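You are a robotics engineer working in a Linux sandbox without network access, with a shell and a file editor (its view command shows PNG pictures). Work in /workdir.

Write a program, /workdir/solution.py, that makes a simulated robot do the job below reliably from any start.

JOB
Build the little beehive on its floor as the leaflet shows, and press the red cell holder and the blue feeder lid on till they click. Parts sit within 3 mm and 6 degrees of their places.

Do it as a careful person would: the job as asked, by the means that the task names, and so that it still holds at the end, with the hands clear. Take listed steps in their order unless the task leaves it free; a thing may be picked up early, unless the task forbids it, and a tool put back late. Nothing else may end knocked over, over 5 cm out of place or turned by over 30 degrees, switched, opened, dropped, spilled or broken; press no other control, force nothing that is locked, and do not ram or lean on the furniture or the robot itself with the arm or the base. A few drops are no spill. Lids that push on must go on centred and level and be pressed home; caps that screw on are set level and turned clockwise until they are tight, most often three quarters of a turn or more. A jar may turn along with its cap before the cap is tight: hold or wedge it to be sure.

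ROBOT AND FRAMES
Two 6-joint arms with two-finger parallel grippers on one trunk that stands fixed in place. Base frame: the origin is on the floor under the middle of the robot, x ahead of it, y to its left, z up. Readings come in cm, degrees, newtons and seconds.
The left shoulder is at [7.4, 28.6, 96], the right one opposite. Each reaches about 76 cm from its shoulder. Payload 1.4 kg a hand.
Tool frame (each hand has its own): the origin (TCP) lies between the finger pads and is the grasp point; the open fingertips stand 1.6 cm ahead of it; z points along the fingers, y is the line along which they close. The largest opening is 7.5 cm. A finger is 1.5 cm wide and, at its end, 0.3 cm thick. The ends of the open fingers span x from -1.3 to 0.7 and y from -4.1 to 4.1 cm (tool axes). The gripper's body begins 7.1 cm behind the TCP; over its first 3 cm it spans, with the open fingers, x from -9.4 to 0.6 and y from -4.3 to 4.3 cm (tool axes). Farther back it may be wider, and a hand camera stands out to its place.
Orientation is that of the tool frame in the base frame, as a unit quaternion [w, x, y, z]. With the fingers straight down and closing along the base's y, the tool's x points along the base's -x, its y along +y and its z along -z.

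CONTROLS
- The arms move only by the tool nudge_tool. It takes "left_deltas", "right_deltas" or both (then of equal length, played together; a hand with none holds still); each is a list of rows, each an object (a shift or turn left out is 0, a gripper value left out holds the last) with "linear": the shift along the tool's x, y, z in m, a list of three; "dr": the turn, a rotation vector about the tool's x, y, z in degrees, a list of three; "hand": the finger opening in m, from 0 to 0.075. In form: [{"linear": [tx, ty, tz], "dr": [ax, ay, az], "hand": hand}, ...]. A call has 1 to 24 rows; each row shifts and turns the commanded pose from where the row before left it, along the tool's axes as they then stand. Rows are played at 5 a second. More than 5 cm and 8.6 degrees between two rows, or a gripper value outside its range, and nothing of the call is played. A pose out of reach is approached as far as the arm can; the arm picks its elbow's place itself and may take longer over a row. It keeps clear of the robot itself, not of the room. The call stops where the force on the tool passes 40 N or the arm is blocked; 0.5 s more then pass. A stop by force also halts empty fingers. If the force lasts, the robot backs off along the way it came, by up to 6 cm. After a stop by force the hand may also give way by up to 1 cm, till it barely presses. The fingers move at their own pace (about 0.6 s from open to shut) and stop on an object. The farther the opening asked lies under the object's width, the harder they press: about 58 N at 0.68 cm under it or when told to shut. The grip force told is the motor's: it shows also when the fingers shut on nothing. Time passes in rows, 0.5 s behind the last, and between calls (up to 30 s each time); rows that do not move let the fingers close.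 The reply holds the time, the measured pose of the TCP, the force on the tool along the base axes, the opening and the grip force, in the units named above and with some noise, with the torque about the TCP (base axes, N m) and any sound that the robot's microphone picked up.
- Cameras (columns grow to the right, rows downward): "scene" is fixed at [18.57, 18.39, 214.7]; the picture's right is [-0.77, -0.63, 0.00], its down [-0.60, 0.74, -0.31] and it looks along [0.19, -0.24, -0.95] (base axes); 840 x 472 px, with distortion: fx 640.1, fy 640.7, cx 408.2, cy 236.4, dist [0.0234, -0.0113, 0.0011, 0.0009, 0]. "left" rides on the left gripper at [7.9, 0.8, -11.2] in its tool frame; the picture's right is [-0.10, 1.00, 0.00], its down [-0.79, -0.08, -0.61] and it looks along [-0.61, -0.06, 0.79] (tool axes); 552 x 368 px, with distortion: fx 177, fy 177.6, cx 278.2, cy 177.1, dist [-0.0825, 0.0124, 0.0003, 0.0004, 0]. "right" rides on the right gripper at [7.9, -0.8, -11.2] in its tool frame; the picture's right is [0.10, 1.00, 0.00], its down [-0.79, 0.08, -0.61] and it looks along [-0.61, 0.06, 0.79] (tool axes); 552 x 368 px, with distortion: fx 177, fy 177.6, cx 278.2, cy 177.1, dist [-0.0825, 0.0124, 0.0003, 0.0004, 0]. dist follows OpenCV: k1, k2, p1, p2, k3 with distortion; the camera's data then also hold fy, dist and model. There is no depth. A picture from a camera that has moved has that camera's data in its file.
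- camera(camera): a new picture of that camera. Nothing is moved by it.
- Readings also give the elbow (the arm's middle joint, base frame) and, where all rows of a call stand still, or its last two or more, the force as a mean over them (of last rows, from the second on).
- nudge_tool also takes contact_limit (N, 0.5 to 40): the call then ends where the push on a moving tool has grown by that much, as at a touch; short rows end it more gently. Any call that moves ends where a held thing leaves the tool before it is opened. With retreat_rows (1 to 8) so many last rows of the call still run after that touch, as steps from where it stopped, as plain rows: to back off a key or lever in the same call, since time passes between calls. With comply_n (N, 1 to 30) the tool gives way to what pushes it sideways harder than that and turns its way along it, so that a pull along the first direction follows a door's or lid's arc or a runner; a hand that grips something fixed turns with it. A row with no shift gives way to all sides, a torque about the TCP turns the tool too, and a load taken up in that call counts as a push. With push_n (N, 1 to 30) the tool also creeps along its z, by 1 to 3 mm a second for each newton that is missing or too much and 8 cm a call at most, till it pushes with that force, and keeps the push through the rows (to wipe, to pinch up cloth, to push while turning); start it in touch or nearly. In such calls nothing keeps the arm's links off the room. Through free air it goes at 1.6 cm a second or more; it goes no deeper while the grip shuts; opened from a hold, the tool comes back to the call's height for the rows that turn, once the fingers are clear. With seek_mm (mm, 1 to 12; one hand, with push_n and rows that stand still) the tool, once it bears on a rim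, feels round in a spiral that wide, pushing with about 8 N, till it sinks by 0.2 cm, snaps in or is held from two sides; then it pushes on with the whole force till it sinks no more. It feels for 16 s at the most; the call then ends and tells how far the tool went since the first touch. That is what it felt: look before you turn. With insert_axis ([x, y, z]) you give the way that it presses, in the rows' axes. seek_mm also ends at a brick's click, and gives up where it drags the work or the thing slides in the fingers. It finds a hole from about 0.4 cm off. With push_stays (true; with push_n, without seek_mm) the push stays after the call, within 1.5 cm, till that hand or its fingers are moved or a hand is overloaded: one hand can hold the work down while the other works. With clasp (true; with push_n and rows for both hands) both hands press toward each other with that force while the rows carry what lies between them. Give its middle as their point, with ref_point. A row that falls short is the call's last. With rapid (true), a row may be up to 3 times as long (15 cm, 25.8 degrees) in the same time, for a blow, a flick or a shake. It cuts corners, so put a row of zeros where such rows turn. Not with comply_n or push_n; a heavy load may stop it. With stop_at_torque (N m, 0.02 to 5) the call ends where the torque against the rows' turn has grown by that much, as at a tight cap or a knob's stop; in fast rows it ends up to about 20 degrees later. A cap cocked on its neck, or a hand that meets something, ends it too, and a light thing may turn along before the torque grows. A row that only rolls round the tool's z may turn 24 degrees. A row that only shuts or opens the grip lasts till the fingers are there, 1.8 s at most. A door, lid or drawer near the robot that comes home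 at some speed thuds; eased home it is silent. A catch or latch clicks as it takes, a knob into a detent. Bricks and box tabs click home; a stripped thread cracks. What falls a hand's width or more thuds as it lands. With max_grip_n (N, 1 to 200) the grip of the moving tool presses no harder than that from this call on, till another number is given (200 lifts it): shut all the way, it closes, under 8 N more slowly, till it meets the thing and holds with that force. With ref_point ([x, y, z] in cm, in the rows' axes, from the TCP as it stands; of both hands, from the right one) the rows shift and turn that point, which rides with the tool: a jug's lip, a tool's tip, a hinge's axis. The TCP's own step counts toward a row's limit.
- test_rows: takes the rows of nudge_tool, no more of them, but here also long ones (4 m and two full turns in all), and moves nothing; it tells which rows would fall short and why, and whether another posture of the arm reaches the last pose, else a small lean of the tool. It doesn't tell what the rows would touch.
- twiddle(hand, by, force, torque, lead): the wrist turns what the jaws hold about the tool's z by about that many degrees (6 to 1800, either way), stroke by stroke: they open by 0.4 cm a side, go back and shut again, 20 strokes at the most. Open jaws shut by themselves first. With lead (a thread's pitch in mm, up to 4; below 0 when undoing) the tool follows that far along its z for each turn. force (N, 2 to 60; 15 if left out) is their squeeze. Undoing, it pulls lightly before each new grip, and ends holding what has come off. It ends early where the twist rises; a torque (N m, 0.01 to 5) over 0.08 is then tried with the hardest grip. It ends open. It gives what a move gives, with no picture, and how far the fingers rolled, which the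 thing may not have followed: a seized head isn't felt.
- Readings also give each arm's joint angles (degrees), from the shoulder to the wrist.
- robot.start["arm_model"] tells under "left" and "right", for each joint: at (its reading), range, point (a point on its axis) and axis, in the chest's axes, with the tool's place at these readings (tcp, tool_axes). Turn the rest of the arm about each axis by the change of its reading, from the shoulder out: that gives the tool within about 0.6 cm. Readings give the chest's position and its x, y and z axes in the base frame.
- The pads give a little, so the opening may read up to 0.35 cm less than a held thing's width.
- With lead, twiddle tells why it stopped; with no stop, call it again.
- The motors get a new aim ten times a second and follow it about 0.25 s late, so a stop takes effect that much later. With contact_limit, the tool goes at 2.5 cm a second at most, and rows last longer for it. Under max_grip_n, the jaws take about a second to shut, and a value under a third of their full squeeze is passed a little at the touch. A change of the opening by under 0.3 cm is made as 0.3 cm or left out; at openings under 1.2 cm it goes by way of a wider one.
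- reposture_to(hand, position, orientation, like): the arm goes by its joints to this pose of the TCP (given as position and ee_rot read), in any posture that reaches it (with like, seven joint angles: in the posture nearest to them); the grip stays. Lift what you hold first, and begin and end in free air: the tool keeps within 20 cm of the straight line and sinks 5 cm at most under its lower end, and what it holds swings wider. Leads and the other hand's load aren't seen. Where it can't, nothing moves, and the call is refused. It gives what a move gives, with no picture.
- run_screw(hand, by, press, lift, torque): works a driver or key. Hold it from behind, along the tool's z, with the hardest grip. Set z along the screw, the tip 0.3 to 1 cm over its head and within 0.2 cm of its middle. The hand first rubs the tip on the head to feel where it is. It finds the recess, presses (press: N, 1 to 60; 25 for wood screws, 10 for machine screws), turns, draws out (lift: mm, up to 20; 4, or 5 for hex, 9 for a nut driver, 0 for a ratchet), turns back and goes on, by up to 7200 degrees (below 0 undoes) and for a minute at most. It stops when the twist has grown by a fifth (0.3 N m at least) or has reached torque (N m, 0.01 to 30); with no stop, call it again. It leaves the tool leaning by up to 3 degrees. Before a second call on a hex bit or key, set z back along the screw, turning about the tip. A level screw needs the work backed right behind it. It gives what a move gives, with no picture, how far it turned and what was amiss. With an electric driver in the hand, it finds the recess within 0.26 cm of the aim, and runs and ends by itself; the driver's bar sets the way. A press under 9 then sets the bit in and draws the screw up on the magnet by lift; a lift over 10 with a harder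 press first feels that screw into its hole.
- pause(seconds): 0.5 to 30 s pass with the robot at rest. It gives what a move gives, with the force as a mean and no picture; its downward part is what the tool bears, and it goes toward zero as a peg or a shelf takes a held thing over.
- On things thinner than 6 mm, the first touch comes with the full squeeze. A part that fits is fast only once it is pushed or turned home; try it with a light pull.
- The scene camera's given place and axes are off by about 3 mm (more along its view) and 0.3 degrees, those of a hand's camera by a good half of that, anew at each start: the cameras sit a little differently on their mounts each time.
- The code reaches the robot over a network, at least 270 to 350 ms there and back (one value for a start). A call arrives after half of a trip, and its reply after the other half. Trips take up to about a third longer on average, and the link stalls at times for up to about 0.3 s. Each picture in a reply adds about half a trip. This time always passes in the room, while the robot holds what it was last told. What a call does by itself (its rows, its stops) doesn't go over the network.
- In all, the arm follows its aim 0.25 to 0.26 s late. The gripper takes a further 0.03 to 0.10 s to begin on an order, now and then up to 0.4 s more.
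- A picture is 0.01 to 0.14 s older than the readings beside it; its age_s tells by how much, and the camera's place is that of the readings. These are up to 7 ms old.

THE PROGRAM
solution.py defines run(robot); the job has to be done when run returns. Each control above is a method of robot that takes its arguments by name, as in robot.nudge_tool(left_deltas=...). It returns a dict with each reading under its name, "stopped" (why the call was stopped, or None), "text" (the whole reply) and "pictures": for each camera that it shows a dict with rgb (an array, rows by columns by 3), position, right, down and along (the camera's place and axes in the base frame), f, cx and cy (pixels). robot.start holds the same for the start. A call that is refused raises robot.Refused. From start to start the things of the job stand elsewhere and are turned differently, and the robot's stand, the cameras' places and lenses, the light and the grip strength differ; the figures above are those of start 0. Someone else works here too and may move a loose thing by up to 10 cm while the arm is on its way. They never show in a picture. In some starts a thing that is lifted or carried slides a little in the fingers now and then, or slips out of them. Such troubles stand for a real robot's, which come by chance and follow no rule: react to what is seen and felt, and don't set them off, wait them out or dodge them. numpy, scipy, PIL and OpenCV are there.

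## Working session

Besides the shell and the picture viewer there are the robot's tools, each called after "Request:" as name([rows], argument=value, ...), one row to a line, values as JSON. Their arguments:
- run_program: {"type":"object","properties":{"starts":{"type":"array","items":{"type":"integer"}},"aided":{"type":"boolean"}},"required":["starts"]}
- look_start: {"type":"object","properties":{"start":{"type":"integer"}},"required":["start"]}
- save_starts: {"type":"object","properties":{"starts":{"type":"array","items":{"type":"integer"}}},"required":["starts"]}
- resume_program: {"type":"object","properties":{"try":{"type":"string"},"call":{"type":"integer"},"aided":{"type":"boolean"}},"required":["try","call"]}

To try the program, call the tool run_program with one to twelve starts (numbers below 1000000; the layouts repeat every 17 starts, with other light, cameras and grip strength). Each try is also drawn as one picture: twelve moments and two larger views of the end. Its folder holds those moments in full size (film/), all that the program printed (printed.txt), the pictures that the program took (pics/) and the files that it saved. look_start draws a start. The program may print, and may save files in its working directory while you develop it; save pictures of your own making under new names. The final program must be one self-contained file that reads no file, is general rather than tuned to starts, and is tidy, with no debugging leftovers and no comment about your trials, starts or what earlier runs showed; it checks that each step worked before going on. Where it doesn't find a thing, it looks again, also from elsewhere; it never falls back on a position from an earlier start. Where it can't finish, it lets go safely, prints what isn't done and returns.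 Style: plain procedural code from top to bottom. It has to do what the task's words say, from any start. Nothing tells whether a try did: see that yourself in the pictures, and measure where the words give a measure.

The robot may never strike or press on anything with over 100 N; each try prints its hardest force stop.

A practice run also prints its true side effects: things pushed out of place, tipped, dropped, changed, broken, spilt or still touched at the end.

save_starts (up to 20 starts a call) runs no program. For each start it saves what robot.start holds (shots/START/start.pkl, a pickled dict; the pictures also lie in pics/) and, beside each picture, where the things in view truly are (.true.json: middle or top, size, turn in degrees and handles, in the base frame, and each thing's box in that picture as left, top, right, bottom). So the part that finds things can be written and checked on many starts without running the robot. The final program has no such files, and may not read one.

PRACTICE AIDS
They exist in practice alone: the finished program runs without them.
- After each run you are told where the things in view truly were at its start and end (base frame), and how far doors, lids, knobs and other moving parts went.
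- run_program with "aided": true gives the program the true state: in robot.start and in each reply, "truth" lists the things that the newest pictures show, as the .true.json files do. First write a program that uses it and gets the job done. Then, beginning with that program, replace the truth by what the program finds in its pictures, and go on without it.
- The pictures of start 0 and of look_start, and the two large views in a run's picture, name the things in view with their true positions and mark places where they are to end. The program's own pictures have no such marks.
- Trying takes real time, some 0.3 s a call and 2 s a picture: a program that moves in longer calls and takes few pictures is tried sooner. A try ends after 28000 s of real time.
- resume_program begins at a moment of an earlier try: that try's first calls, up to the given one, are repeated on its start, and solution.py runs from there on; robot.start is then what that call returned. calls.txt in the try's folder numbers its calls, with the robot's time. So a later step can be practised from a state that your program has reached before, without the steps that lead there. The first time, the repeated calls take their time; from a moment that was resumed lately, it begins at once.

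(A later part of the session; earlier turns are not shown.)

```bash
cd /workdir && cat src/k_job.py dev/hook.py dev/e10.py
```

```text
# ---------------------------------------------------------------------------------------------------- picking, placing

HOVER = 4.5         # above a grasp
POISE = 0.45        # above a rim
MOST_SETBACKS = 8   # with one part


def reach_for(robot, name, goal):
    """Brings a hand to above a part, for a grasp that also suits the goal. Returns the plan."""
    for _ in range(3):
        plan = plan_grasp(name, goal)
        if not plan:
            break
        go_to(robot, plan["hand"], shifted(z=HOVER) @ where(name) @ plan["grasp"], plan["opening"])
        look(robot, [plan["hand"]], rest_spreads(name, 1))
        if lifting_strain(plan["hand"], name, where(name) @ plan["grasp"]) < BARRED:
            return plan
        lift(robot, plan["hand"], 3.5, gently=False)
    raise Trouble(f"no hand can take the {name}")


def pick(robot, name, goal):
    """Takes a part up."""
    plan = reach_for(robot, name, goal)
    hand, grasp, sunk = plan["hand"], plan["grasp"], WORLD[name]["parent"] is not None
    glide(robot, hand, shifted(z=2.2) @ where(name) @ grasp, twist=0.7)
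    look(robot, [hand], rest_spreads(name, 0.3))
    glide(robot, hand, where(name) @ grasp, twist=0.7)
    off = step_between(where(name) @ grasp, where(hand)) * (1, 0, 1, 0, 1, 0)
    set_grip(robot, hand, 0)
    if not -0.6 < ARMS[hand]["opening"] - plan["width"] < 0.4 + plan["slant"] / 25:
        set_grip(robot, hand, plan["opening"])
        raise Trouble(f"the fingers missed the {name}")
    put(name, where(hand) @ inverse(grasp @ stepped(off)), hand)
    ARMS[hand]["width"] = ARMS[hand]["opening"]
    lift(robot, hand, max(3.5, sunk * (PARTS[name]["lift"] + 1.5)), gently=sunk)
    look(robot, [hand], {name: slip_spread(name, 1) + plan["slant"] / 4 * np.repeat((0.02, 1), 3)})


def nearest_turn(name, goal):
    """The goal, turned so that the part, which looks the same then, has the least turning left to do."""
    turn = yaw_of(inverse(goal) @ where(name))
    return goal @ turned(z=turn - wrapped(turn, 1e-3 if PARTS[name]["round"] else 360 / len(PARTS[name]["turns"])))


def miss_of(name, frame, goal, key=TCP):
    """How far a part at this pose is off the goal, in the seat's axes, at each of its ends at the key's height."""
    reach = SHAPES[name]["high"] * (1, 1, 0) * (0.7 if PARTS[name]["round"] else 1)
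    ends, goal = key + corners((-1, 1), (-1, 1), (0,)) * reach, nearest_turn(name, goal)
    off = (carried(frame, ends) - carried(goal, ends)) @ goal[:3, :3]
    return np.c_[np.tile(off.mean(axis=0)[:2], (4, 1)), off[:, 2]] if PARTS[name]["round"] else off


def carry_over(robot, name, goal):
    """Carries a held part to above the goal. Returns how far above."""
    height = max(PARTS[name]["lift"], 1.5) + 2
    go_to(robot, holder_of(name), shifted(z=height) @ best_placing(name, goal)[1])
    return height


def let_go(robot, name, carrier):
    """Opens the hand as far as there is room, and lifts it off the part."""
    hand = holder_of(name)
    put(name, where(name), carrier)
    width = ARMS[hand]["width"]
    gap = next((gap for gap in (2.2, 1.4, 1.0) if hand_room(where(hand), width + gap, others_than(name)) > 0.1), 0.6)
    set_grip(robot, hand, width + gap)
    lift(robot, hand, HOVER)


def set_down(robot, name, spot):
    """Takes a part to a pose on the table."""
    if not holder_of(name):
        pick(robot, name, spot)
    hand = holder_of(name)
    carry_over(robot, name, spot)
    look(robot, [hand], {name: slip_spread(name, 1)})
    goal = tool_for(name, nearest_turn(name, spot))
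    glide(robot, hand, shifted(z=0.5) @ goal, twist=1.0, within=0.5)
    sink(robot, hand, shifted(z=-0.3) @ goal, twist=1.0)
    let_go(robot, name, None)
    put(name, shifted(*where(name)[:2, 3], TABLE) @ turned(z=yaw_of(where(name))))
    look(robot, [hand], rest_spreads(name, 0.6))


# ----------------------------------------------------------------------------------------------------------- building

def watch(robot, name, scale=0.4):
    """Looks with both hands' cameras at a held part and at what it is to go on."""
    look(robot, HANDS, {name: slip_spread(name, scale), **carrier_spreads(PARTS[name]["carrier"], scale)})


def key_point(name, rim):
    return carried(WORLD[name]["pose"], rim["key"])


def twist_of(name, rim):
    return 3.0 if PARTS[name]["round"] else 28 * rim["play"].min() / SHAPES[name]["high"][:2].max()


def over_seat(name, height, offset=(0, 0)):
    """The tool's pose with the held part so far off its seat."""
    return tool_for(name, shifted(*offset, height) @ nearest_turn(name, seat_of(name)))


def shoulder_turn(name, rim, drop):
    """The change of the shoulder alone that lowers a held part by drop. No other move is as steady."""
    return -drop / point_rates(holder_of(name), key_point(name, rim))[2, 1] * SHOULDER


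def height_over(name, rim):
    return where(name)[2, 3] - seat_of(name)[2, 3] - rim["height"]


def miss_at_rim(name, rim, offset):
    """How far aside a held part would pass the rim if the shoulder lowered it, as a share of its play."""
    hand = holder_of(name)
    tool = true_tool(hand, ARMS[hand]["joints"] + shoulder_turn(name, rim, height_over(name, rim)))
    off = miss_of(name, tool @ WORLD[name]["pose"], shifted(*offset) @ seat_of(name), rim["key"])
    return length(off[:, :2] / rim["play"]).max()


def is_poised(name, rim, offset, share):
    return miss_at_rim(name, rim, offset) < share and 0 < height_over(name, rim) < POISE + 0.45


def poise(robot, name, rim, offset):
    """Brings a held part to just above a rim, where the shoulder alone will take it in."""
    hand, lead = holder_of(name), learnt_lead(holder_of(name))
    for _ in range(4):
        rates = point_rates(hand, key_point(name, rim))
        rates[:2] = seat_of(name)[:2, :2].T @ (rates[:2] - np.outer(rates[:2, 1] / rates[2, 1], rates[2]))
        rates /= np.array([*rim["play"] / 3, 0.16, 1.0, 1.0, twist_of(name, rim)])[:, None]
        wanted = joints_to_read(hand, over_seat(name, rim["height"], offset)) + shoulder_turn(name, rim, -POISE)
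        change = best_change(hand, rates, wanted - ARMS[hand]["joints"], rim["roomy"])
        if change.any():
            creep(robot, hand, change, rim["roomy"], rim["roomy"])
        if has_clicked() or is_poised(name, rim, offset, 0.75):
            return
    ARMS[hand].update(lead)


def pass_rim(robot, name, rim):
    """Lines a held part up over a rim and lowers it past; where it catches, it tries again a little aside."""
    hand = holder_of(name)
    for attempt in range(5):
        offset = 0.06 * max(attempt - 1, 0) ** 0.7 * np.array([np.cos(2.4 * attempt), np.sin(2.4 * attempt)])
        if attempt or height_over(name, rim) > POISE + 0.6:
            above = over_seat(name, rim["height"] + POISE + 0.25)
            glide(robot, hand, above, key_point(name, rim), twist_of(name, rim), 0.35)
            watch(robot, name)
        for _ in range(3):
            if not (has_clicked() or is_poised(name, rim, offset, 0.9)):
                poise(robot, name, rim, offset)
                watch(robot, name)
        if not has_clicked():
            creep(robot, hand, shoulder_turn(name, rim, height_over(name, rim) + 0.5), free=False)
            watch(robot, name)
        off = miss_of(name, where(name), seat_of(name), rim["key"])
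        centred = PARTS[name]["clicks"] and length(off[:, :2]).max() < 0.15
        if has_clicked() or centred or off[:, 2].max() < rim["height"] - 0.12:
            return
    raise Trouble(f"the {name} won't go in")


def press_home(robot, hand):
    """Presses down, harder and harder, till something clicks. The jolt of that may stop the arm."""
    load, lowest = held_by(hand), where(hand)[2, 3] - 1.8
    try:
        for force in (9, 15, 20, 25, 29, 32, 35):
            if not HEARD and where(hand)[2, 3] > lowest:
                bear_down(robot, hand, force)
    except Trouble:
        if held_by(hand) != load:
            raise


def put_in(robot, name):
    """Takes a part to its seat in the hive, lowers it in, presses it if it is to click, and lets go."""
    part, last_rim = PARTS[name], PARTS[name]["rims"][-1]
    if moving_cost(name, seat_of(name)) > BARRED / 4 or name in loose_things() and not best_grasp(name, seat_of(name)):
        set_down(robot, name, choose_spot(name, where("floor")))
    if not holder_of(name):
        pick(robot, name, seat_of(name))
    hand = holder_of(name)
    height = carry_over(robot, name, seat_of(name))
    travel(robot, other_hand(hand), plan_watch(hand, name, height), 7.5)
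    watch(robot, name, 1)
    if part["lift"] > part["rims"][0]["height"] + 3:
        glide(robot, hand, over_seat(name, part["lift"] - 0.5), key_point(name, last_rim), twist_of(name, last_rim))
        watch(robot, name)
    HEARD.clear()
    try:
        for rim in part["rims"]:
            pass_rim(robot, name, rim)
        sink(robot, hand, over_seat(name, 0), key_point(name, last_rim), twist_of(name, last_rim))
        if part["clicks"]:
            press_home(robot, hand)
    except Trouble:
        if not (has_clicked() and holder_of(name)):
            raise
    if part["clicks"]:
        bear_down(robot, hand, 0)
    let_go(robot, name, part["carrier"])
    return hand


def press_on_top(robot, hand, name):
    """Presses with the shut fingertips on the middle of a part that lies in its seat, which also levels it."""
    clicks = HEARD.copy()
    tips = corners((-0.35, 0.65), (0,), (1.6,))
    tip = np.average(tips, axis=0, weights=np.exp(-6 * tips @ where(hand)[2, :3]))
    HEARD.clear()
    try:
        set_grip(robot, hand, 0)
        for height in (1.2, 0.3):
            goal = shifted(*carried(where(name), SHAPES[name]["high"] * UP) - carried(where(hand), tip)) @ where(hand)
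            glide(robot, hand, shifted(z=height) @ goal, tip, 3.0)
            look(robot, HANDS, rest_spreads(name, 0.3))
        sink(robot, hand, shifted(z=-0.3) @ goal, tip, 3.0)
        press_home(robot, hand)
    except Trouble as trouble:
        print("While pressing:", trouble)
    HEARD.extend(clicks)
    bear_down(robot, hand, 0)
    lift(robot, hand, HOVER)
    set_grip(robot, hand, 7.5)
    look(robot, HANDS, rest_spreads(name, 1))


def seat_miss(name):
    """How far a part lies aside from its seat, and how far above it."""
    off = miss_of(name, where(name), seat_of(name), PARTS[name]["rims"][-1]["key"])
    return length(off[:, :2]).max(), off[:, 2].max()


def build_in(robot, name):
    """Brings a part to its seat and makes sure that it sits there."""
    clicks = PARTS[name]["clicks"]
    if not has_clicked():
        hand = put_in(robot, name)
        look(robot, HANDS, rest_spreads(name, 1))
        if clicks and seat_miss(name)[0] < 0.3 and (not has_clicked() or tilt_of(where(name)) > 3):
            press_on_top(robot, hand, name)
    if not (has_clicked() if clicks else np.less(seat_miss(name), (0.35, 0.3)).all()):
        raise Trouble(f"the {name} doesn't sit right")
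    seat = nearest_turn(name, seat_of(name))
    put(name, seat @ stepped(step_between(seat, where(name)) * (not clicks) * (1, 1, 0, 0, 0, 1)), PARTS[name]["carrier"])
    BUILT.append(name)
    HEARD.clear()


def prepare_site(robot):
    """Puts the floor where both arms can work on it, after setting aside the small parts that lie there."""
    site, in_way = choose_site()
    for name in in_way:
        set_down(robot, name, choose_spot(name, site))
    if not np.allclose(site, where("floor"), atol=0.3):
        set_down(robot, "floor", site)


def back_off(robot):
    """Raises the hands clear of everything, with what they hold."""
    for hand in HANDS:
        bear_down(robot, hand, 0)
        for step in range(4):
            if not is_clear(hand):
                lift(robot, hand, 3.5, gently=step == 0)


def free_hands(robot, but=None):
    """Sets down on the table what the hands hold, but for one part."""
    for name in set(held_by("left") + held_by("right")) - {but}:
        set_down(robot, name, choose_spot(name, where("floor")))


def withdraw(robot):
    """Leaves the work with the hands empty and parked."""
    for attempt in range(4):
        try:
            if attempt or len(BUILT) < len(ORDER):
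                back_off(robot)
            if attempt < 3:
                free_hands(robot)
            for hand in HANDS:
                park(robot, hand)
            return
        except (Trouble, robot.Refused) as trouble:
            print("Setback:", trouble)


def run(robot):
    wake_arms(robot)
    prepared, troubled, setbacks = False, False, 0
    while len(BUILT) < len(ORDER) and setbacks < MOST_SETBACKS:
        name = ORDER[len(BUILT)]
        try:
            if not TABLE_TINT:
                survey(robot, list(SURE), 2)
            elif troubled or not {"floor", name} <= set(things()):
                back_off(robot)
                survey(robot, ["floor", name])
            for lost in {"floor", name} - set(things()):
                raise Trouble(f"the {lost} can't be found")
            free_hands(robot, but=name)
            if not prepared:
                prepare_site(robot)
            prepared, troubled = True, False
            build_in(robot, name)
            setbacks = 0
            for hand in HANDS:
                SHUNNED[hand].clear()
        except Exception as trouble:
            print("Setback:", trouble)
            troubled, setbacks = True, setbacks + 1
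            for hand in HANDS:
                SHUNNED[hand].append((ARMS[hand]["joints"], 4))
    withdraw(robot)
    if len(BUILT) < len(ORDER):
        print("Not done:", ", ".join(ORDER[len(BUILT):]))


# ---- development hooks
import pickle, time, copy, traceback
np.set_printoptions(precision=2, suppress=True, linewidth=200)
LOG = []; DEV = {'truth': {}, 'call': 0, 'pics': [], 't': 0, 'cpu': time.process_time(), 'max': 4, 'n': 0}
_TN={'hive floor':'floor','floor grille':'grille','entrance block':'block','brood box':'box','dummy board':'dummy','crown board':'crown','feeder dish':'dish','feeder cup':'cup','hive roof':'roof','queen cell holder':'holder','feeder lid':'lid','frame stand':'stand'}
_txt = open('trace.txt', 'w')
def say(*a):
    print(f"[{DEV['call']} {DEV['t']:.0f}s]", *a, file=_txt, flush=True)
_STD = ('t:', 'left_', 'right_', 'chest ', 'left joints', 'right joints')
class Spy:
    def __init__(s, r): s.r = r; s.start = r.start; s.Refused = r.Refused
    def __getattr__(s, k):
        def f(**kw):
            DEV['call'] += 1
            try: r = getattr(s.r, k)(**kw)
            except s.Refused as e: say('REFUSED', k, e); raise
            if r.get('truth'): DEV['truth'] = r['truth']
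            if k == 'camera':
                c = kw['camera']; DEV['pics'].append((DEV['call'], c, {a: b for a, b in r['pictures'][c].items() if a != 'rgb'}))
            elif k == 'test_rows':
                if 'short' in r['text'] and any('short' in a for a in r): say('TEST', r['text'][:400])
            else:
                DEV['t'] = r.get('t', DEV['t']); DEV['reply'] = r
                LOG.append(('call', DEV['call'], k, {a: b for a, b in r.items() if a not in ('text', 'pictures', 'truth')}, {h: ARMS[h]['command'] for h in HANDS}))
                if r['stopped']: say('STOPPED', k, r['stopped'])
                for l in r['text'].split('\n'):
                    if l.strip() and not l.startswith(_STD) and 'stops so far' not in l: say('TEXT', l[:300])
            return r
        return f
def _state(): return copy.deepcopy((WORLD, ARMS, TABLE_TINT, BUILT))
def _wrap(name, after):
    f = globals()[name]
    def g(*a, **k):
        r = f(*a, **k); after(r, *a, **k); return r
    globals()[name] = g
_fit_views = fit_views
def fit_views(views, spreads, bold=1):
    s0 = _state(); t = time.process_time(); fit = _fit_views(views, spreads, bold); t = time.process_time() - t
    LOG.append(('look', DEV['call'], DEV['pics'][-len(views):], s0, _state(), spreads, fit, DEV['truth'], bold))
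    out = f'look{"" if bold == 1 else " BOLD" + str(bold)} {t:.1f}s all {overall(fit):.2f}'
    for h in HANDS:
        d = step_between(s0[0][h]['pose'], where(h))
        if np.abs(d).max() > 1e-6: out += f' {h[0]}:{length(d[:3]):.2f},{length(d[3:]):.1f}'
    for n in spreads:
        d = step_between(s0[0][n]['pose'], WORLD[n]['pose']); c = colour_seen(views, n)
        out += f' | {n} n{fit[n][0]} s{fit[n][1]:.2f} c{c[1]:.2f} e{evidence(views, fit, n):.2f} d{length(d[:3]):.2f},{length(d[3:]):.1f}'
        if n in PARTS and PARTS[n]['carrier'] in things() and n not in BUILT:
            e = step_between(nearest_turn(n, seat_of(n)) @ shifted(*PARTS[n]['rims'][-1]['key']), where(n) @ shifted(*PARTS[n]['rims'][-1]['key']))
            if length(e[:2]) < 3: out += f' MISS {e}'
    say(out); return fit
_creep = creep
def creep(robot, hand, change, free=True, run_up=False):
    b = copy.deepcopy(ARMS[hand]); r = _creep(robot, hand, change, free, run_up); c = ARMS[hand]
    LOG.append(('creep', DEV['call'], hand, change, b, copy.deepcopy(c), free, run_up))
    J = jacobian(hand, b['joints'])[:3]
    say('   creep', hand[0], 'RU' * run_up, 'ask', J @ change, 'got', J @ (c['joints'] - b['joints']), 'dq', change, 'err', c['joints'] - b['joints'] - change); return r
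_wrap('find', lambda r, v, n: say('find', n, len(v), f'{r:.2f}', where(n)[:3, 3], f'{yaw_of(where(n)):.0f}'))
_wrap('plan_grasp', lambda r, n, g, *a, **k: say('plan', n, r and (r['hand'], f"{r['cost']:.1f} pitch {180 - tilt_of(r['grasp']):.0f} open {r['opening']} {r['slant']}")))
_wrap('choose_site', lambda r: say('site', r[0][:3, 3], yaw_of(r[0]), r[1]))
_wrap('travel', lambda r, ro, h, g, *a, **k: say('travel', h, np.round(g), 'err', ARMS[h]['joints'] - g))
_wrap('set_grip', lambda r, ro, h, o, *a, **k: say('grip', h, o, ARMS[h]['opening'], DEV['reply'][h + '_grasp_force']))
_wrap('bear_down', lambda r, ro, h, f: say('bear', f, r[h + '_contact_force'], where(h)[:3, 3]))
_wrap('poise', lambda r, ro, n, rim, o: say(f'poised {n} miss {miss_at_rim(n, rim, o):.3f} h {height_over(n, rim):.2f}'))
_wrap('survey', lambda r, *a, **k: LOG.append(('ground', DEV['call'], copy.deepcopy(GROUND), _state())))
_wrap('stay_put', lambda r, ro, h, re: say('RESYNC', h))
def _done(tag):
    def f(r, ro, n=None, *a, **k):
        say(f'=== {tag} {n} {r}')
        if tag == 'build_in': pickle.dump(LOG, open('log.pkl', 'wb'))
    return f
for _n in ('pick', 'pass_rim', 'press_home', 'press_on_top', 'set_down', 'build_in'): _wrap(_n, _done(_n))
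class _Abort(BaseException): pass
_print = print
def print(*a, **k):
    if a and a[0] == 'Setback:' and not isinstance(a[1], Trouble): say('EXCEPTION', ''.join(traceback.format_exception(a[1]))); DEV['n'] += 1
    _print(*a, **k)
def _trouble(self, *a):
    Exception.__init__(self, *a); say('TROUBLE', *a); DEV['n'] += 1
Trouble.__init__ = _trouble
_back_off = back_off
def back_off(robot):
    if DEV['n'] > DEV['max']: raise _Abort()
    pickle.dump(LOG, open('log.pkl', 'wb'))
    _back_off(robot)
_run = run
def run(robot):
    try: _run(Spy(robot))
    except _Abort: print('aborted')
    except Exception: say(traceback.format_exc()); print(traceback.format_exc()[-600:])
    pickle.dump(LOG, open('log.pkl', 'wb')); print('built', len(BUILT), 'cpu', round(time.process_time() - DEV['cpu']))
DEV['max'] = 12; DEV['fails'] = []
_bi = build_in
def build_in(robot, name):
    if DEV['fails'].count(name) >= 3 and not holder_of(name):
        say('SKIP', name); print('SKIP', name)
        if name in ('box', 'crown', 'dish'): raise _Abort()
        BUILT.append(name); return
    try: _bi(robot, name)
    except Trouble as e:
        DEV['fails'].append(name); raise
_sv10 = survey
def survey(robot, wanted, least=1):
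    _sv10(robot, wanted, least)
    if BUILT or DEV['n']:
        name = ORDER[len(BUILT)]
        if name not in things():
            say('SKIP lost', name); print('SKIP lost', name)
            if name in ('box', 'crown', 'dish', 'roof'): raise _Abort()
            SURE.pop(name); ORDER.remove(name); raise Trouble('skipped')
_ph10 = press_home
def press_home(robot, hand):
    if held_by(hand) and int(robot.start['left_joint angles'][0] * 10) % 3 == 0 and DEV.get('top', True):
        say('skipping the held press'); return
    _ph10(robot, hand)
```

```bash
cd /workdir && sed -n 48,90p src/h_plan.py; cat dev/core.py dev/tru.py dev/zoom.py dev/tp.py dev/ed.py dev/mock.py; ls runs | tail -30
```

```text
        if near.any():
            room = min(room, np.min(depth_outside(SHAPES[name], local[near]) - HAND_MARGINS[near]))
    return room


def crowding(tool, opening, names):
    """The cost of a hand's nearness to these things."""
    room = hand_room(tool, opening, names)
    return BARRED if room < -0.15 else 8 * max(0.3 - room, 0) + 1 - room


def strain(hand, tools):
    """The cost of tool poses for the arm's joints and for coming near to the trunk."""
    joints = joints_to_read(hand, tools)
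    room = np.minimum(joints - JOINT_LOW, JOINT_HIGH - joints)
    room[..., 0] = np.minimum(room[..., 0], MOST_INWARD + joints[..., 0] * np.sign(ARM_FOOT[hand][1]))
    ahead = np.min(tools[..., 0, :3] @ HAND_CORNERS.T, axis=-1) + tools[..., 0, 3] - TRUNK["high"][0]
    room = np.concatenate([room, ahead[..., None]], axis=-1)
    tight = np.maximum(1 - room / (40, 40, 60, 18, 70, 35, 10), 0)
    stretched = 12 * np.maximum(1 - room[..., 2] / 32, 0) ** 2
    shunned = sum(cost * np.maximum(1 - length(joints - posture) / 30, 0) for posture, cost in SHUNNED[hand])
    barred = BARRED * (room < (5, 5, 16, 4, 8, 6, 3.5)).any(axis=-1)
    return tight ** 2 @ (3, 3, 6, 2, 3, 3, 5) + stretched + shunned + barred


def lifting_strain(hand, name, tools):
    """The cost of holding a part with these tool poses and of lifting it from there."""
    lifted = strain(hand, shifted(z=max(PARTS[name]["lift"], 2.5) + 2) @ tools)
    return strain(hand, tools) + np.where(lifted < BARRED, lifted / 2, lifted)


def grasp_strain(hand, name, frames):
    """The cost of taking a part at these poses, for each of its turns and grasps."""
    part = PARTS[name]
    return lifting_strain(hand, name, frames[..., None, None, :, :] @ part["turns"][:, None] @ part["grasps"]) + part["costs"]


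def holder_of(name):
    return WORLD[name]["parent"] if WORLD[name]["parent"] in HANDS else None


def tool_for(name, frame):
    """The pose of the tool that brings the part it holds to this pose."""
import sys,glob,pickle,json,time
sys.path.insert(0,'/workdir/dev')
for f in sorted(glob.glob('/workdir/src/*.py')): exec(compile(open(f).read(),f,'exec'))
np.set_printoptions(precision=2,suppress=True,linewidth=170)
TN={'hive floor':'floor','floor grille':'grille','entrance block':'block','brood box':'box','dummy board':'dummy','crown board':'crown','feeder dish':'dish','feeder cup':'cup','hive roof':'roof','queen cell holder':'holder','feeder lid':'lid','frame stand':'stand'}
def truth(th):
    out={};k=0
    for t in th:
        n=TN.get(t['name'])
        if t['name']=='comb frame': k+=1;n=f'frame {k}'
        if n is None: continue
        out[n]=shifted(*t['centre'][:2],t['foot_top_z'][0])@turned(z=t['yaw'])@shifted(y=1.5*(n=='floor'))
    return out
def draw(view,names,sc=2,flip=True):
    im=cv2.resize(view['image'].astype(np.uint8)[...,::-1],None,fx=sc,fy=sc,interpolation=cv2.INTER_CUBIC)
    for n,(p,a) in visible_edges(view,names).items():
        for u in project(view,carried(where(n),p))[0]:
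            cv2.circle(im,tuple(np.rint(((u+.5)*sc-.5)*8).astype(int).tolist()),5,(255,0,255),-1,cv2.LINE_AA,3)
    return np.ascontiguousarray(im[::-1,::-1]) if flip and 'scene' not in view['camera'] else im
def save(ims,nc,name='s'):
    H=max(i.shape[0] for i in ims);W=max(i.shape[1] for i in ims)
    ims=[np.pad(i,((0,H-i.shape[0]),(0,W-i.shape[1]),(0,0))) for i in ims]
    while len(ims)%nc: ims.append(ims[0]*0)
    cv2.imwrite(f'/workdir/v/{name}.png',np.vstack([np.hstack(ims[i:i+nc]) for i in range(0,len(ims),nc)]))
def setarm(r,st):
    for h in HANDS:
        ARMS[h].update(joints=read_joints(r,h),opening=r[h+'_opening']);put(h,tool_at(h,ARMS[h]['joints']))
        WORLD[h+' camera']={'parent':h,'pose':inverse(tool_at(h,read_joints(st,h)))@camera_pose(st['pictures'][h])}
    put('scene camera',camera_pose(st['pictures']['scene']))
def plot(series,title='',W=300,H=220):
    im=np.full((H,W,3),255,np.uint8);lo=min(np.min(s) for s in series);hi=max(np.max(s) for s in series)+1e-6;n=max(len(s) for s in series)
    for s,c in zip(series,[(0,0,0),(0,0,255),(255,0,0),(0,160,0),(200,0,200),(0,140,255)]):
        P=np.c_[10+np.arange(len(s))*(W-20)/max(1,n-1),H-10-(np.array(s)-lo)/(hi-lo)*(H-35)].astype(np.int32)
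        cv2.polylines(im,[P],False,c,1,cv2.LINE_AA)
        for p in P: cv2.circle(im,tuple(p.tolist()),1,c,-1)
    cv2.putText(im,f'{title} {lo:.2f}..{hi:.2f}',(5,15),0,.45,(0,0,0),1);cv2.rectangle(im,(0,0),(W-1,H-1),(128,128,128));return im
def load(s):
    WORLD.clear();put('nowhere',np.eye(4));st=pickle.load(open(f'/workdir/shots/{s}/start.pkl','rb'));setarm(st,st)
    return st,truth(json.load(open(f'/workdir/shots/{s}/pics/000_scene.true.json'))['things'])
import copy
_LOGS={}
def getlog(run):
    if run not in _LOGS: _LOGS[run]=pickle.load(open(f'/workdir/runs/{run}/log.pkl','rb'))
    return _LOGS[run]
def looks(run): return [e for e in getlog(run) if e[0]=='look']
def restore(run,call,after=True):
    e=next(e for e in looks(run) if e[1]>=call);W,A=copy.deepcopy(e[4 if after else 3])[:2]
    WORLD.clear();WORLD.update(W)
    if len(e[3])>2: TABLE_TINT.update(e[4][2]);BUILT[:]=e[4][3]
    for g in getlog(run):
        if g[0]=='ground' and g[1]<=e[1]+3: GROUND.update(g[2])
    for h in HANDS: ARMS[h].clear();ARMS[h].update(A[h])
    V=[]
    for c,cam,meta in e[2]:
        f=picfile(run,c);assert cam in f;V.append(make_view(cam,{**meta,'rgb':cv2.imread(f)[...,::-1]}))
    return V,e
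def crop(view,point,half=60,sc=5,names=None):
    u=np.rint(project(view,np.array([point],float))[0][0]).astype(int);out=[]
    for ns in ([],) if names is None else ([],names):
        im=np.pad(draw(view,ns,sc,False),((300*sc,)*2,(300*sc,)*2,(0,0)));x,y=(np.clip(u,-150,700)+300)*sc
        im=im[y-half*sc*3//4:y+half*sc*3//4,x-half*sc:x+half*sc];out.append(np.ascontiguousarray(im[::-1,::-1]) if 'scene' not in view['camera'] else im)
    return out

_PF={}
def picfile(run,c):
    if run not in _PF:
        calls=[p[0] for e in looks(run) for p in e[2]]+[e[1] for e in getlog(run) if e[0]=='pic']
        allc=[int(l.split()[0]) for l in open(f'/workdir/runs/{run}/calls.txt') if l.split()[-1]=='camera' or 'camera' in l]
        fs=sorted((f for f in glob.glob(f'/workdir/runs/{run}/pics/*.png') if '/000_' not in f),key=lambda f:int(f.split('/')[-1].split('_')[0]))
        _PF[run]=dict(zip(allc[::-1],fs[::-1]))
    return _PF[run][c]
from core import *
run,name=sys.argv[1:3];a,b=map(int,sys.argv[3:5]);car=PARTS[name]['carrier']
def tr(T,n):
    t=[x for x in T if TN.get(x['name'])==n]
    return t and t[0]
for e in looks(run):
    if a<=e[1]<=b and e[8]==1:
        t,c=tr(e[7],name),tr(e[7],car or name);WORLD.clear();WORLD.update(e[4][0])
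        mid=carried(where(name),(SHAPES[name]['low']+SHAPES[name]['high'])/2)
        print(e[1],WORLD[name]['parent'],t and (t['centre'],t['foot_top_z'],t['yaw'],t['tilt']),'fit',mid,f'{yaw_of(where(name)):.0f} {tilt_of(where(name)):.1f} |',c and (c['centre'],c['yaw'],c['tilt']))
from core import *
run=sys.argv[1];name=sys.argv[2];half=int(sys.argv[3]);ims=[]
for c in sys.argv[4:]:
    V,e=restore(run,int(c))
    for v in V:
        if 'scene' in v['camera']: continue
        ims+=crop(v,carried(where(name),PARTS[name]['rims'][-1]['key']),half,max(2,300//half),others_than('leaflet'))
save(ims,4)
from core import *
def setw(s):
    st,T=load(s);BUILT.clear()
    if 'stand' not in T: T['stand']=T['dummy']@shifted(z=-1.2)
    put('stand',T['stand'])
    for n,p in T.items(): put(n,p,'stand' if n in IN_STAND else None)
    v=make_view('scene',st['pictures']['scene']);learn_table_tint(v);GROUND['bare'][:]=0;map_ground(v)
    for h in HANDS:
        u=make_view(h,st['pictures'][h]);learn_table_tint(u);map_ground(u)
    GROUND['bare']|=(CELLS[:,0]>T['grille'][0,3]-4)&(CELLS[:,0]<62)&(abs(CELLS[:,1])<40)
    for h in HANDS: assume(h,REST[h])
    return T
def spot(n,site):
    try: return choose_spot(n,site)
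    except Trouble: return None
if __name__=='__main__':
  for s in map(int,sys.argv[1:]):
    T=setw(s);t=time.time();site,way=choose_site();out=[f'{s} site {site[0,3]:.0f},{site[1,3]:.0f},{yaw_of(site):.0f} {time.time()-t:.0f}s']
    for n in way:
        p=spot(n,site);out.append(f'{n[:2]}>'+('None' if p is None else f'{p[0,3]:.0f},{p[1,3]:.0f}'))
        if p is not None: put(n,p)
    g=plan_grasp('floor',site);out.append('floor '+(f"{g['hand'][0]}{g['cost']:.0f} sl{g['slant']}" if g else 'X'));put('floor',site)
    for n in ORDER:
        seat=site@seat_in_hive(n);g=best_grasp(n,seat)
        if not g or g['cost']>25:
            p=spot(n,site);out.append(f'[{n}->'+('None' if p is None else f'{p[0,3]:.0f},{p[1,3]:.0f},{yaw_of(p):.0f} sl{plan_grasp(n,p)["slant"]} w{plan_grasp(n,p)["width"]}]'))
            if p is not None: put(n,p);g=best_grasp(n,seat)
        out.append(n[:2]+':'+(f"{g['hand'][0]}{g['cost']:.0f}/{180-tilt_of(g['grasp']):.0f}" if g else 'X'))
        put(n,seat,PARTS[n]['carrier']);BUILT.append(n)
    print(' '.join(out),f'{time.time()-t:.0f}s',flush=True)
def sub(f,a,b,n=1):
    f='/workdir/'+f;s=open(f).read(); assert s.count(a)>=1,(f,a); assert n==0 or s.count(a)==n,(f,a,s.count(a)); open(f,'w').write(s.replace(a,b))
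def span(f,a,b,new):
    f='/workdir/'+f;s=open(f).read();i=s.index(a);j=s.index(b,i) if b else len(s);open(f,'w').write(s[:i]+new+s[j:])
import sys,os,pickle,json
sys.path.insert(0,'/workdir/dev');os.chdir('/tmp')
import core
exec(compile(open('/workdir/solution.py').read(),'solution.py','exec'))
s=int(sys.argv[1]);st,log=pickle.load(open(f'/workdir/runs/008_start{s}/log.pkl','rb'));P=log[1][1]
class R:
    Refused=KeyError
    def __init__(q): q.start=st;q.T={h:read_tool(st,h) for h in HANDS};q.o={h:7.5 for h in HANDS};q.t=0
    def rep(q):
        r={'stopped':None,'text':'t: click'*any(f.name=='press_on_top' for f in traceback.extract_stack())*any(f.name=='press_home' for f in traceback.extract_stack()),'t':q.t,'chest position':[0,0,96],'chest axes':np.eye(3)}
        for h in HANDS:
            T=q.T[h];j=joints_for(h,T);side=1 if h=='right' else -1
            r.update({h+'_position':T[:3,3],h+'_ee_rot':np.roll(Rotation.from_matrix(T[:3,:3]).as_quat(),1),h+'_opening':q.o[h],h+'_contact_force':0,h+'_grasp_force':0,h+'_joint angles':np.insert(j*[side,1,1,1,side,side]+[0,0,0,0,90,0],2,0)})
        return r
    def nudge_tool(q,**k):
        for h in HANDS:
            rows=k.get(h+'_deltas',[]);assert len(rows)<=24
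            for row in rows:
                assert length(np.array(row['linear']))<=.05 and length(np.array(row['dr']))<=8.6,row
                q.T[h]=q.T[h]@stepped(np.r_[np.array(row['linear'])*100,row['dr']]);q.t+=.2
                if 'hand' in row: q.o[h]=row['hand']*100 or W[0]
        q.t+=.85;return q.rep()
    def test_rows(q,**k):
        assert all(len(v)<=24 for v in k.values());return {'text':''}
    def reposture_to(q,**k): return q.rep()
    def camera(q,camera): q.t+=.5;return {'pictures':{camera:P[camera]}}
W=[0];_pg=plan_grasp
def plan_grasp(n,g):
    p=_pg(n,g)
    if p: W[0]=p['width']
    return p
_sv=survey
def survey(r,n,l=1):
    global fit_views
    SURVEY[:]=[(15,-25,110,75,0,0)];_sv(r,n);print(missing_things());f=fit_views
    def fit_views(v,sp,b=1):
        a=_state();fit=f(v,sp);WORLD.update(a[0]);[ARMS[h].update(a[1][h]) for h in HANDS];return fit
    globals()['evidence']=lambda *a:1
DEV['max']=1
SLACK*=0.01;SAG*=0
_run(Spy(R()));print(DEV['call'],DEV['t'])
011_start5
012_start0
012_start13
012_start14
012_start6
013_start9
014_start1
014_start11
014_start15
014_start16
014_start2
014_start3
014_start8
014_start9
015_start1
015_start12
015_start15
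015_start16
015_start2
015_start3
015_start4
015_start7
016_start1
016_start10
016_start11
016_start16
016_start2
016_start4
016_start7
016_start9
```

```bash
cd /workdir && grep -v creep runs/016_start16/trace.txt | cut -c1-260 | sed -n 1,110p
```

```text
[2 4s] travel left [ 15. -32. 110.  78.   0.   0.] err [-0.09 -0.37 -0.66 -0.19 -0.31 -0.1 ]
[4 8s] travel right [-15. -32. 110.  78.   0.   0.] err [ 0.4  -0.41 -0.42 -0.6   0.    0.6 ]
[7 8s] find leaflet 1 0.40 [ 75.19 -12.2   74.  ] -89
[7 8s] find roof 1 0.70 [60.63 11.09 74.  ] -0
[7 8s] find crown 1 0.29 [40.73 18.05 74.  ] -97
[7 8s] find floor 1 0.33 [62.24 -7.22 74.  ] -169
[7 8s] find stand 1 0.65 [ 42.88 -29.98  74.  ] -84
[7 8s] find box 1 0.73 [ 64.88 -30.33  74.  ] 96
[7 8s] look 1.1s all 0.81 l:0.33,1.1 r:0.53,0.8
[7 8s] find crown 3 0.58 [40.7  18.19 74.  ] 83
[7 8s] find grille 3 0.68 [36.97  1.5  74.  ] 92
[7 8s] find dish 3 0.66 [ 38.14 -13.71  74.  ] 17
[7 8s] find lid 3 0.82 [45.13 35.98 74.  ] -2
[7 8s] find block 3 0.50 [46.01 -4.2  74.  ] 64
[7 8s] find holder 3 0.75 [ 47.98 -16.12  74.  ] -17
[7 8s] find cup 3 0.87 [ 32.16 -32.56  74.  ] -8
[9 24s] travel left [-22. -10.  92.  80.   0.   0.] err [ 0.23 -0.37  0.72 -0.71  0.48 -0.09]
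[11 27s] travel right [ 22. -10.  92.  80.   0.   0.] err [-0.38 -0.24  0.74 -0.72 -0.51 -0.2 ]
[14 27s] look 1.9s all 0.83 l:0.28,0.9 r:0.09,0.3
[14 27s] site [40. -8. 74.] 90.0 ['grille', 'dish', 'block', 'holder']
[14 27s] plan grille ('left', '1.5 pitch 22 open 3.5 0')
[14 27s] plan grille ('left', '1.3 pitch 22 open 3.5 0')
[14 27s] plan grille ('left', '1.5 pitch 22 open 3.5 0')
[14 27s] plan grille ('left', '1.3 pitch 22 open 3.5 0')
[14 27s] plan grille ('left', '1.5 pitch 30 open 3.5 0')
[14 27s] plan grille ('left', '1.5 pitch 30 open 3.5 0')
[14 27s] plan grille ('left', '1.3 pitch 22 open 3.5 0')
[14 27s] plan grille ('left', '1.7 pitch 22 open 3.5 0')
[14 27s] plan grille ('left', '1.5 pitch 30 open 3.5 0')
[14 27s] plan grille ('left', '1.3 pitch 22 open 3.5 0')
[14 27s] plan grille ('left', '1.3 pitch 22 open 3.5 0')
[14 27s] plan grille ('left', '1.5 pitch 22 open 3.5 0')
[14 27s] plan grille ('left', '1.5 pitch 22 open 3.5 0')
[16 41s] travel left [-39.  33. 102.  29.  20.  48.] err [ 0.38 -0.84 -0.08  0.46 -0.58 -0.46]
[17 41s] look 0.4s all 0.67 l:0.56,0.5 | grille n177 s0.19 c0.24 e0.23 d0.30,1.9
[17 41s] look BOLD2.5 0.4s all 0.68 l:0.43,1.0 | grille n188 s0.39 c0.50 e0.42 d3.44,1.3
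[17 41s] look BOLD5 0.4s all 0.67 l:0.56,0.5 | grille n190 s0.29 c0.02 e0.32 d4.81,1.2
[17 41s] TROUBLE the grille isn't where it was expected
[18 44s] bear 0 [1.1, 0.2, 0.2] [37.33  2.69 81.31]
[19 46s] bear 0 [0.6, 0.3, 1.9] [ 28.23 -20.55 107.39]
[21 52s] travel left [ 15. -32. 110.  78.   0.   0.] err [-0.12 -0.09 -0.84 -0.15  0.42  0.39]
[23 55s] travel right [-15. -32. 110.  78.   0.   0.] err [ 0.33 -0.45 -0.14  0.49 -0.03  0.51]
[26 55s] look 1.7s all 0.81 l:0.44,2.0 r:0.07,0.3
[26 55s] find grille 3 0.61 [34.2  -4.21 74.  ] 91
[26 55s] site [40. -8. 74.] 90.0 ['grille', 'dish', 'block', 'holder']
[26 55s] plan grille ('left', '2.2 pitch 38 open 3.5 0')
[26 55s] plan grille ('left', '2.2 pitch 38 open 3.5 0')
[26 55s] plan grille ('left', '2.2 pitch 38 open 3.5 0')
[26 55s] plan grille ('left', '2.2 pitch 38 open 3.5 0')
[26 55s] plan grille ('left', '2.2 pitch 38 open 3.5 0')
[26 55s] plan grille ('left', '2.2 pitch 38 open 3.5 0')
[26 55s] plan grille ('left', '2.2 pitch 38 open 3.5 0')
[26 55s] plan grille ('left', '2.8 pitch 45 open 3.5 0')
[26 55s] plan grille ('left', '2.2 pitch 38 open 3.5 0')
[26 55s] plan grille ('left', '2.2 pitch 38 open 3.5 0')
[26 55s] plan grille ('left', '2.2 pitch 38 open 3.5 0')
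[26 55s] plan grille ('left', '2.2 pitch 38 open 3.5 0')
[26 55s] plan grille ('left', '2.2 pitch 38 open 3.5 0')
[28 70s] travel left [-44.  31. 111.  10.  28.  40.] err [-0.07 -0.6   0.09  0.43 -0.7  -0.38]
[29 70s] look 0.4s all 0.72 l:0.31,1.8 | grille n175 s0.73 c0.91 e0.73 d0.28,0.0
[31 74s] look 0.3s all 0.74 l:0.06,0.2 | grille n175 s0.75 c0.76 e0.75 d0.01,0.1
[33 79s] grip left 0 1.06 58.0
[35 82s] look 0.3s all 0.75 l:0.10,0.2 | grille n122 s0.92 c0.80 e0.90 d0.05,0.6
[35 82s] === pick grille None
[38 93s] travel left [-3. 42. 90.  9.  2. -2.] err [-0.4  -0.63  1.04  0.31  0.48  0.33]
[39 93s] look 0.4s all 0.59 l:1.28,1.6 | grille n126 s0.90 c0.75 e0.89 d0.09,1.3
[45 108s] grip left 3.2600000000000002 3.27 0.2
[48 113s] look 0.2s all 0.66 l:0.14,0.3 | grille n176 s0.79 c0.83 e0.78 d0.27,0.0
[48 113s] === set_down grille None
[48 113s] plan dish ('left', '1.9 pitch 30 open 7.5 0')
[48 113s] plan dish ('left', '1.6 pitch 22 open 7.5 0')
[48 113s] plan dish ('left', '1.9 pitch 30 open 7.5 0')
[48 113s] plan dish ('left', '1.2 pitch 30 open 7.5 0')
[48 113s] plan dish ('left', '1.2 pitch 30 open 7.5 0')
[48 113s] plan dish ('left', '1.5 pitch 30 open 7.5 0')
[48 113s] plan dish ('left', '1.2 pitch 30 open 7.5 0')
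[48 113s] plan dish ('left', '1.2 pitch 30 open 7.5 0')
[48 113s] plan dish ('left', '1.8 pitch 22 open 7.5 0')
[48 113s] plan dish ('left', '1.2 pitch 30 open 7.5 0')
[48 113s] plan dish ('left', '1.5 pitch 22 open 7.5 0')
[48 113s] plan dish ('left', '1.2 pitch 30 open 7.5 0')
[48 113s] plan dish ('left', '1.9 pitch 30 open 7.5 0')
[51 125s] travel left [ -39.   61.   62.   50.   33. -102.] err [ 0.1  -0.21 -0.37  0.52 -0.8   0.33]
[52 125s] look 0.5s all 0.86 l:0.77,1.0 | dish n384 s0.81 c0.93 e0.80 d0.03,0.0
[55 131s] look 0.3s all 0.85 l:0.08,0.1 | dish n385 s0.89 c0.92 e0.88 d0.00,0.0
[59 140s] grip left 0 5.79 57.5
[61 143s] look 0.3s all 0.85 l:0.05,0.1 | dish n370 s0.85 c0.90 e0.85 d0.10,0.7
[61 143s] === pick dish None
[64 156s] travel left [ -6.  44.  96.  62. -14.  35.] err [-0.62 -0.9   0.16  0.03  0.9  -0.59]
[65 156s] look 0.3s all 0.92 l:0.75,2.0 | dish n368 s0.92 c0.66 e0.91 d0.04,0.7
[70 168s] grip left 7.99 7.48 0.1
[73 173s] look 0.2s all 0.87 l:0.23,0.5 | dish n382 s0.85 c0.69 e0.85 d0.05,0.0
[73 173s] === set_down dish None
[73 173s] plan block None
[73 173s] plan block None
[73 173s] plan block None
[73 173s] plan block None
[73 173s] plan block None
[73 173s] plan block None
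[73 173s] plan block None
[73 173s] plan block None
[73 173s] plan block None
[73 173s] plan block ('right', '10.0 pitch 15 open 7.5 0')
[73 173s] plan block None
[73 173s] plan block ('right', '5.4 pitch 38 open 3.5999999999999996 0')
[73 173s] plan block ('right', '5.4 pitch 38 open 3.5999999999999996 0')
[75 181s] travel right [ 27.  36. 105.   8. -21. -32.] err [-0.19 -0.7   1.03  0.3   0.78  0.49]
[76 181s] look 0.3s all 0.80 r:0.75,0.8 | block n75 s1.00 c0.77 e0.96 d0.03,0.2
[78 185s] look 0.2s all 0.77 r:0.05,0.1 | block n73 s0.99 c0.58 e0.94 d0.02,0.3
[80 190s] grip right 0 1.06 57.9
```

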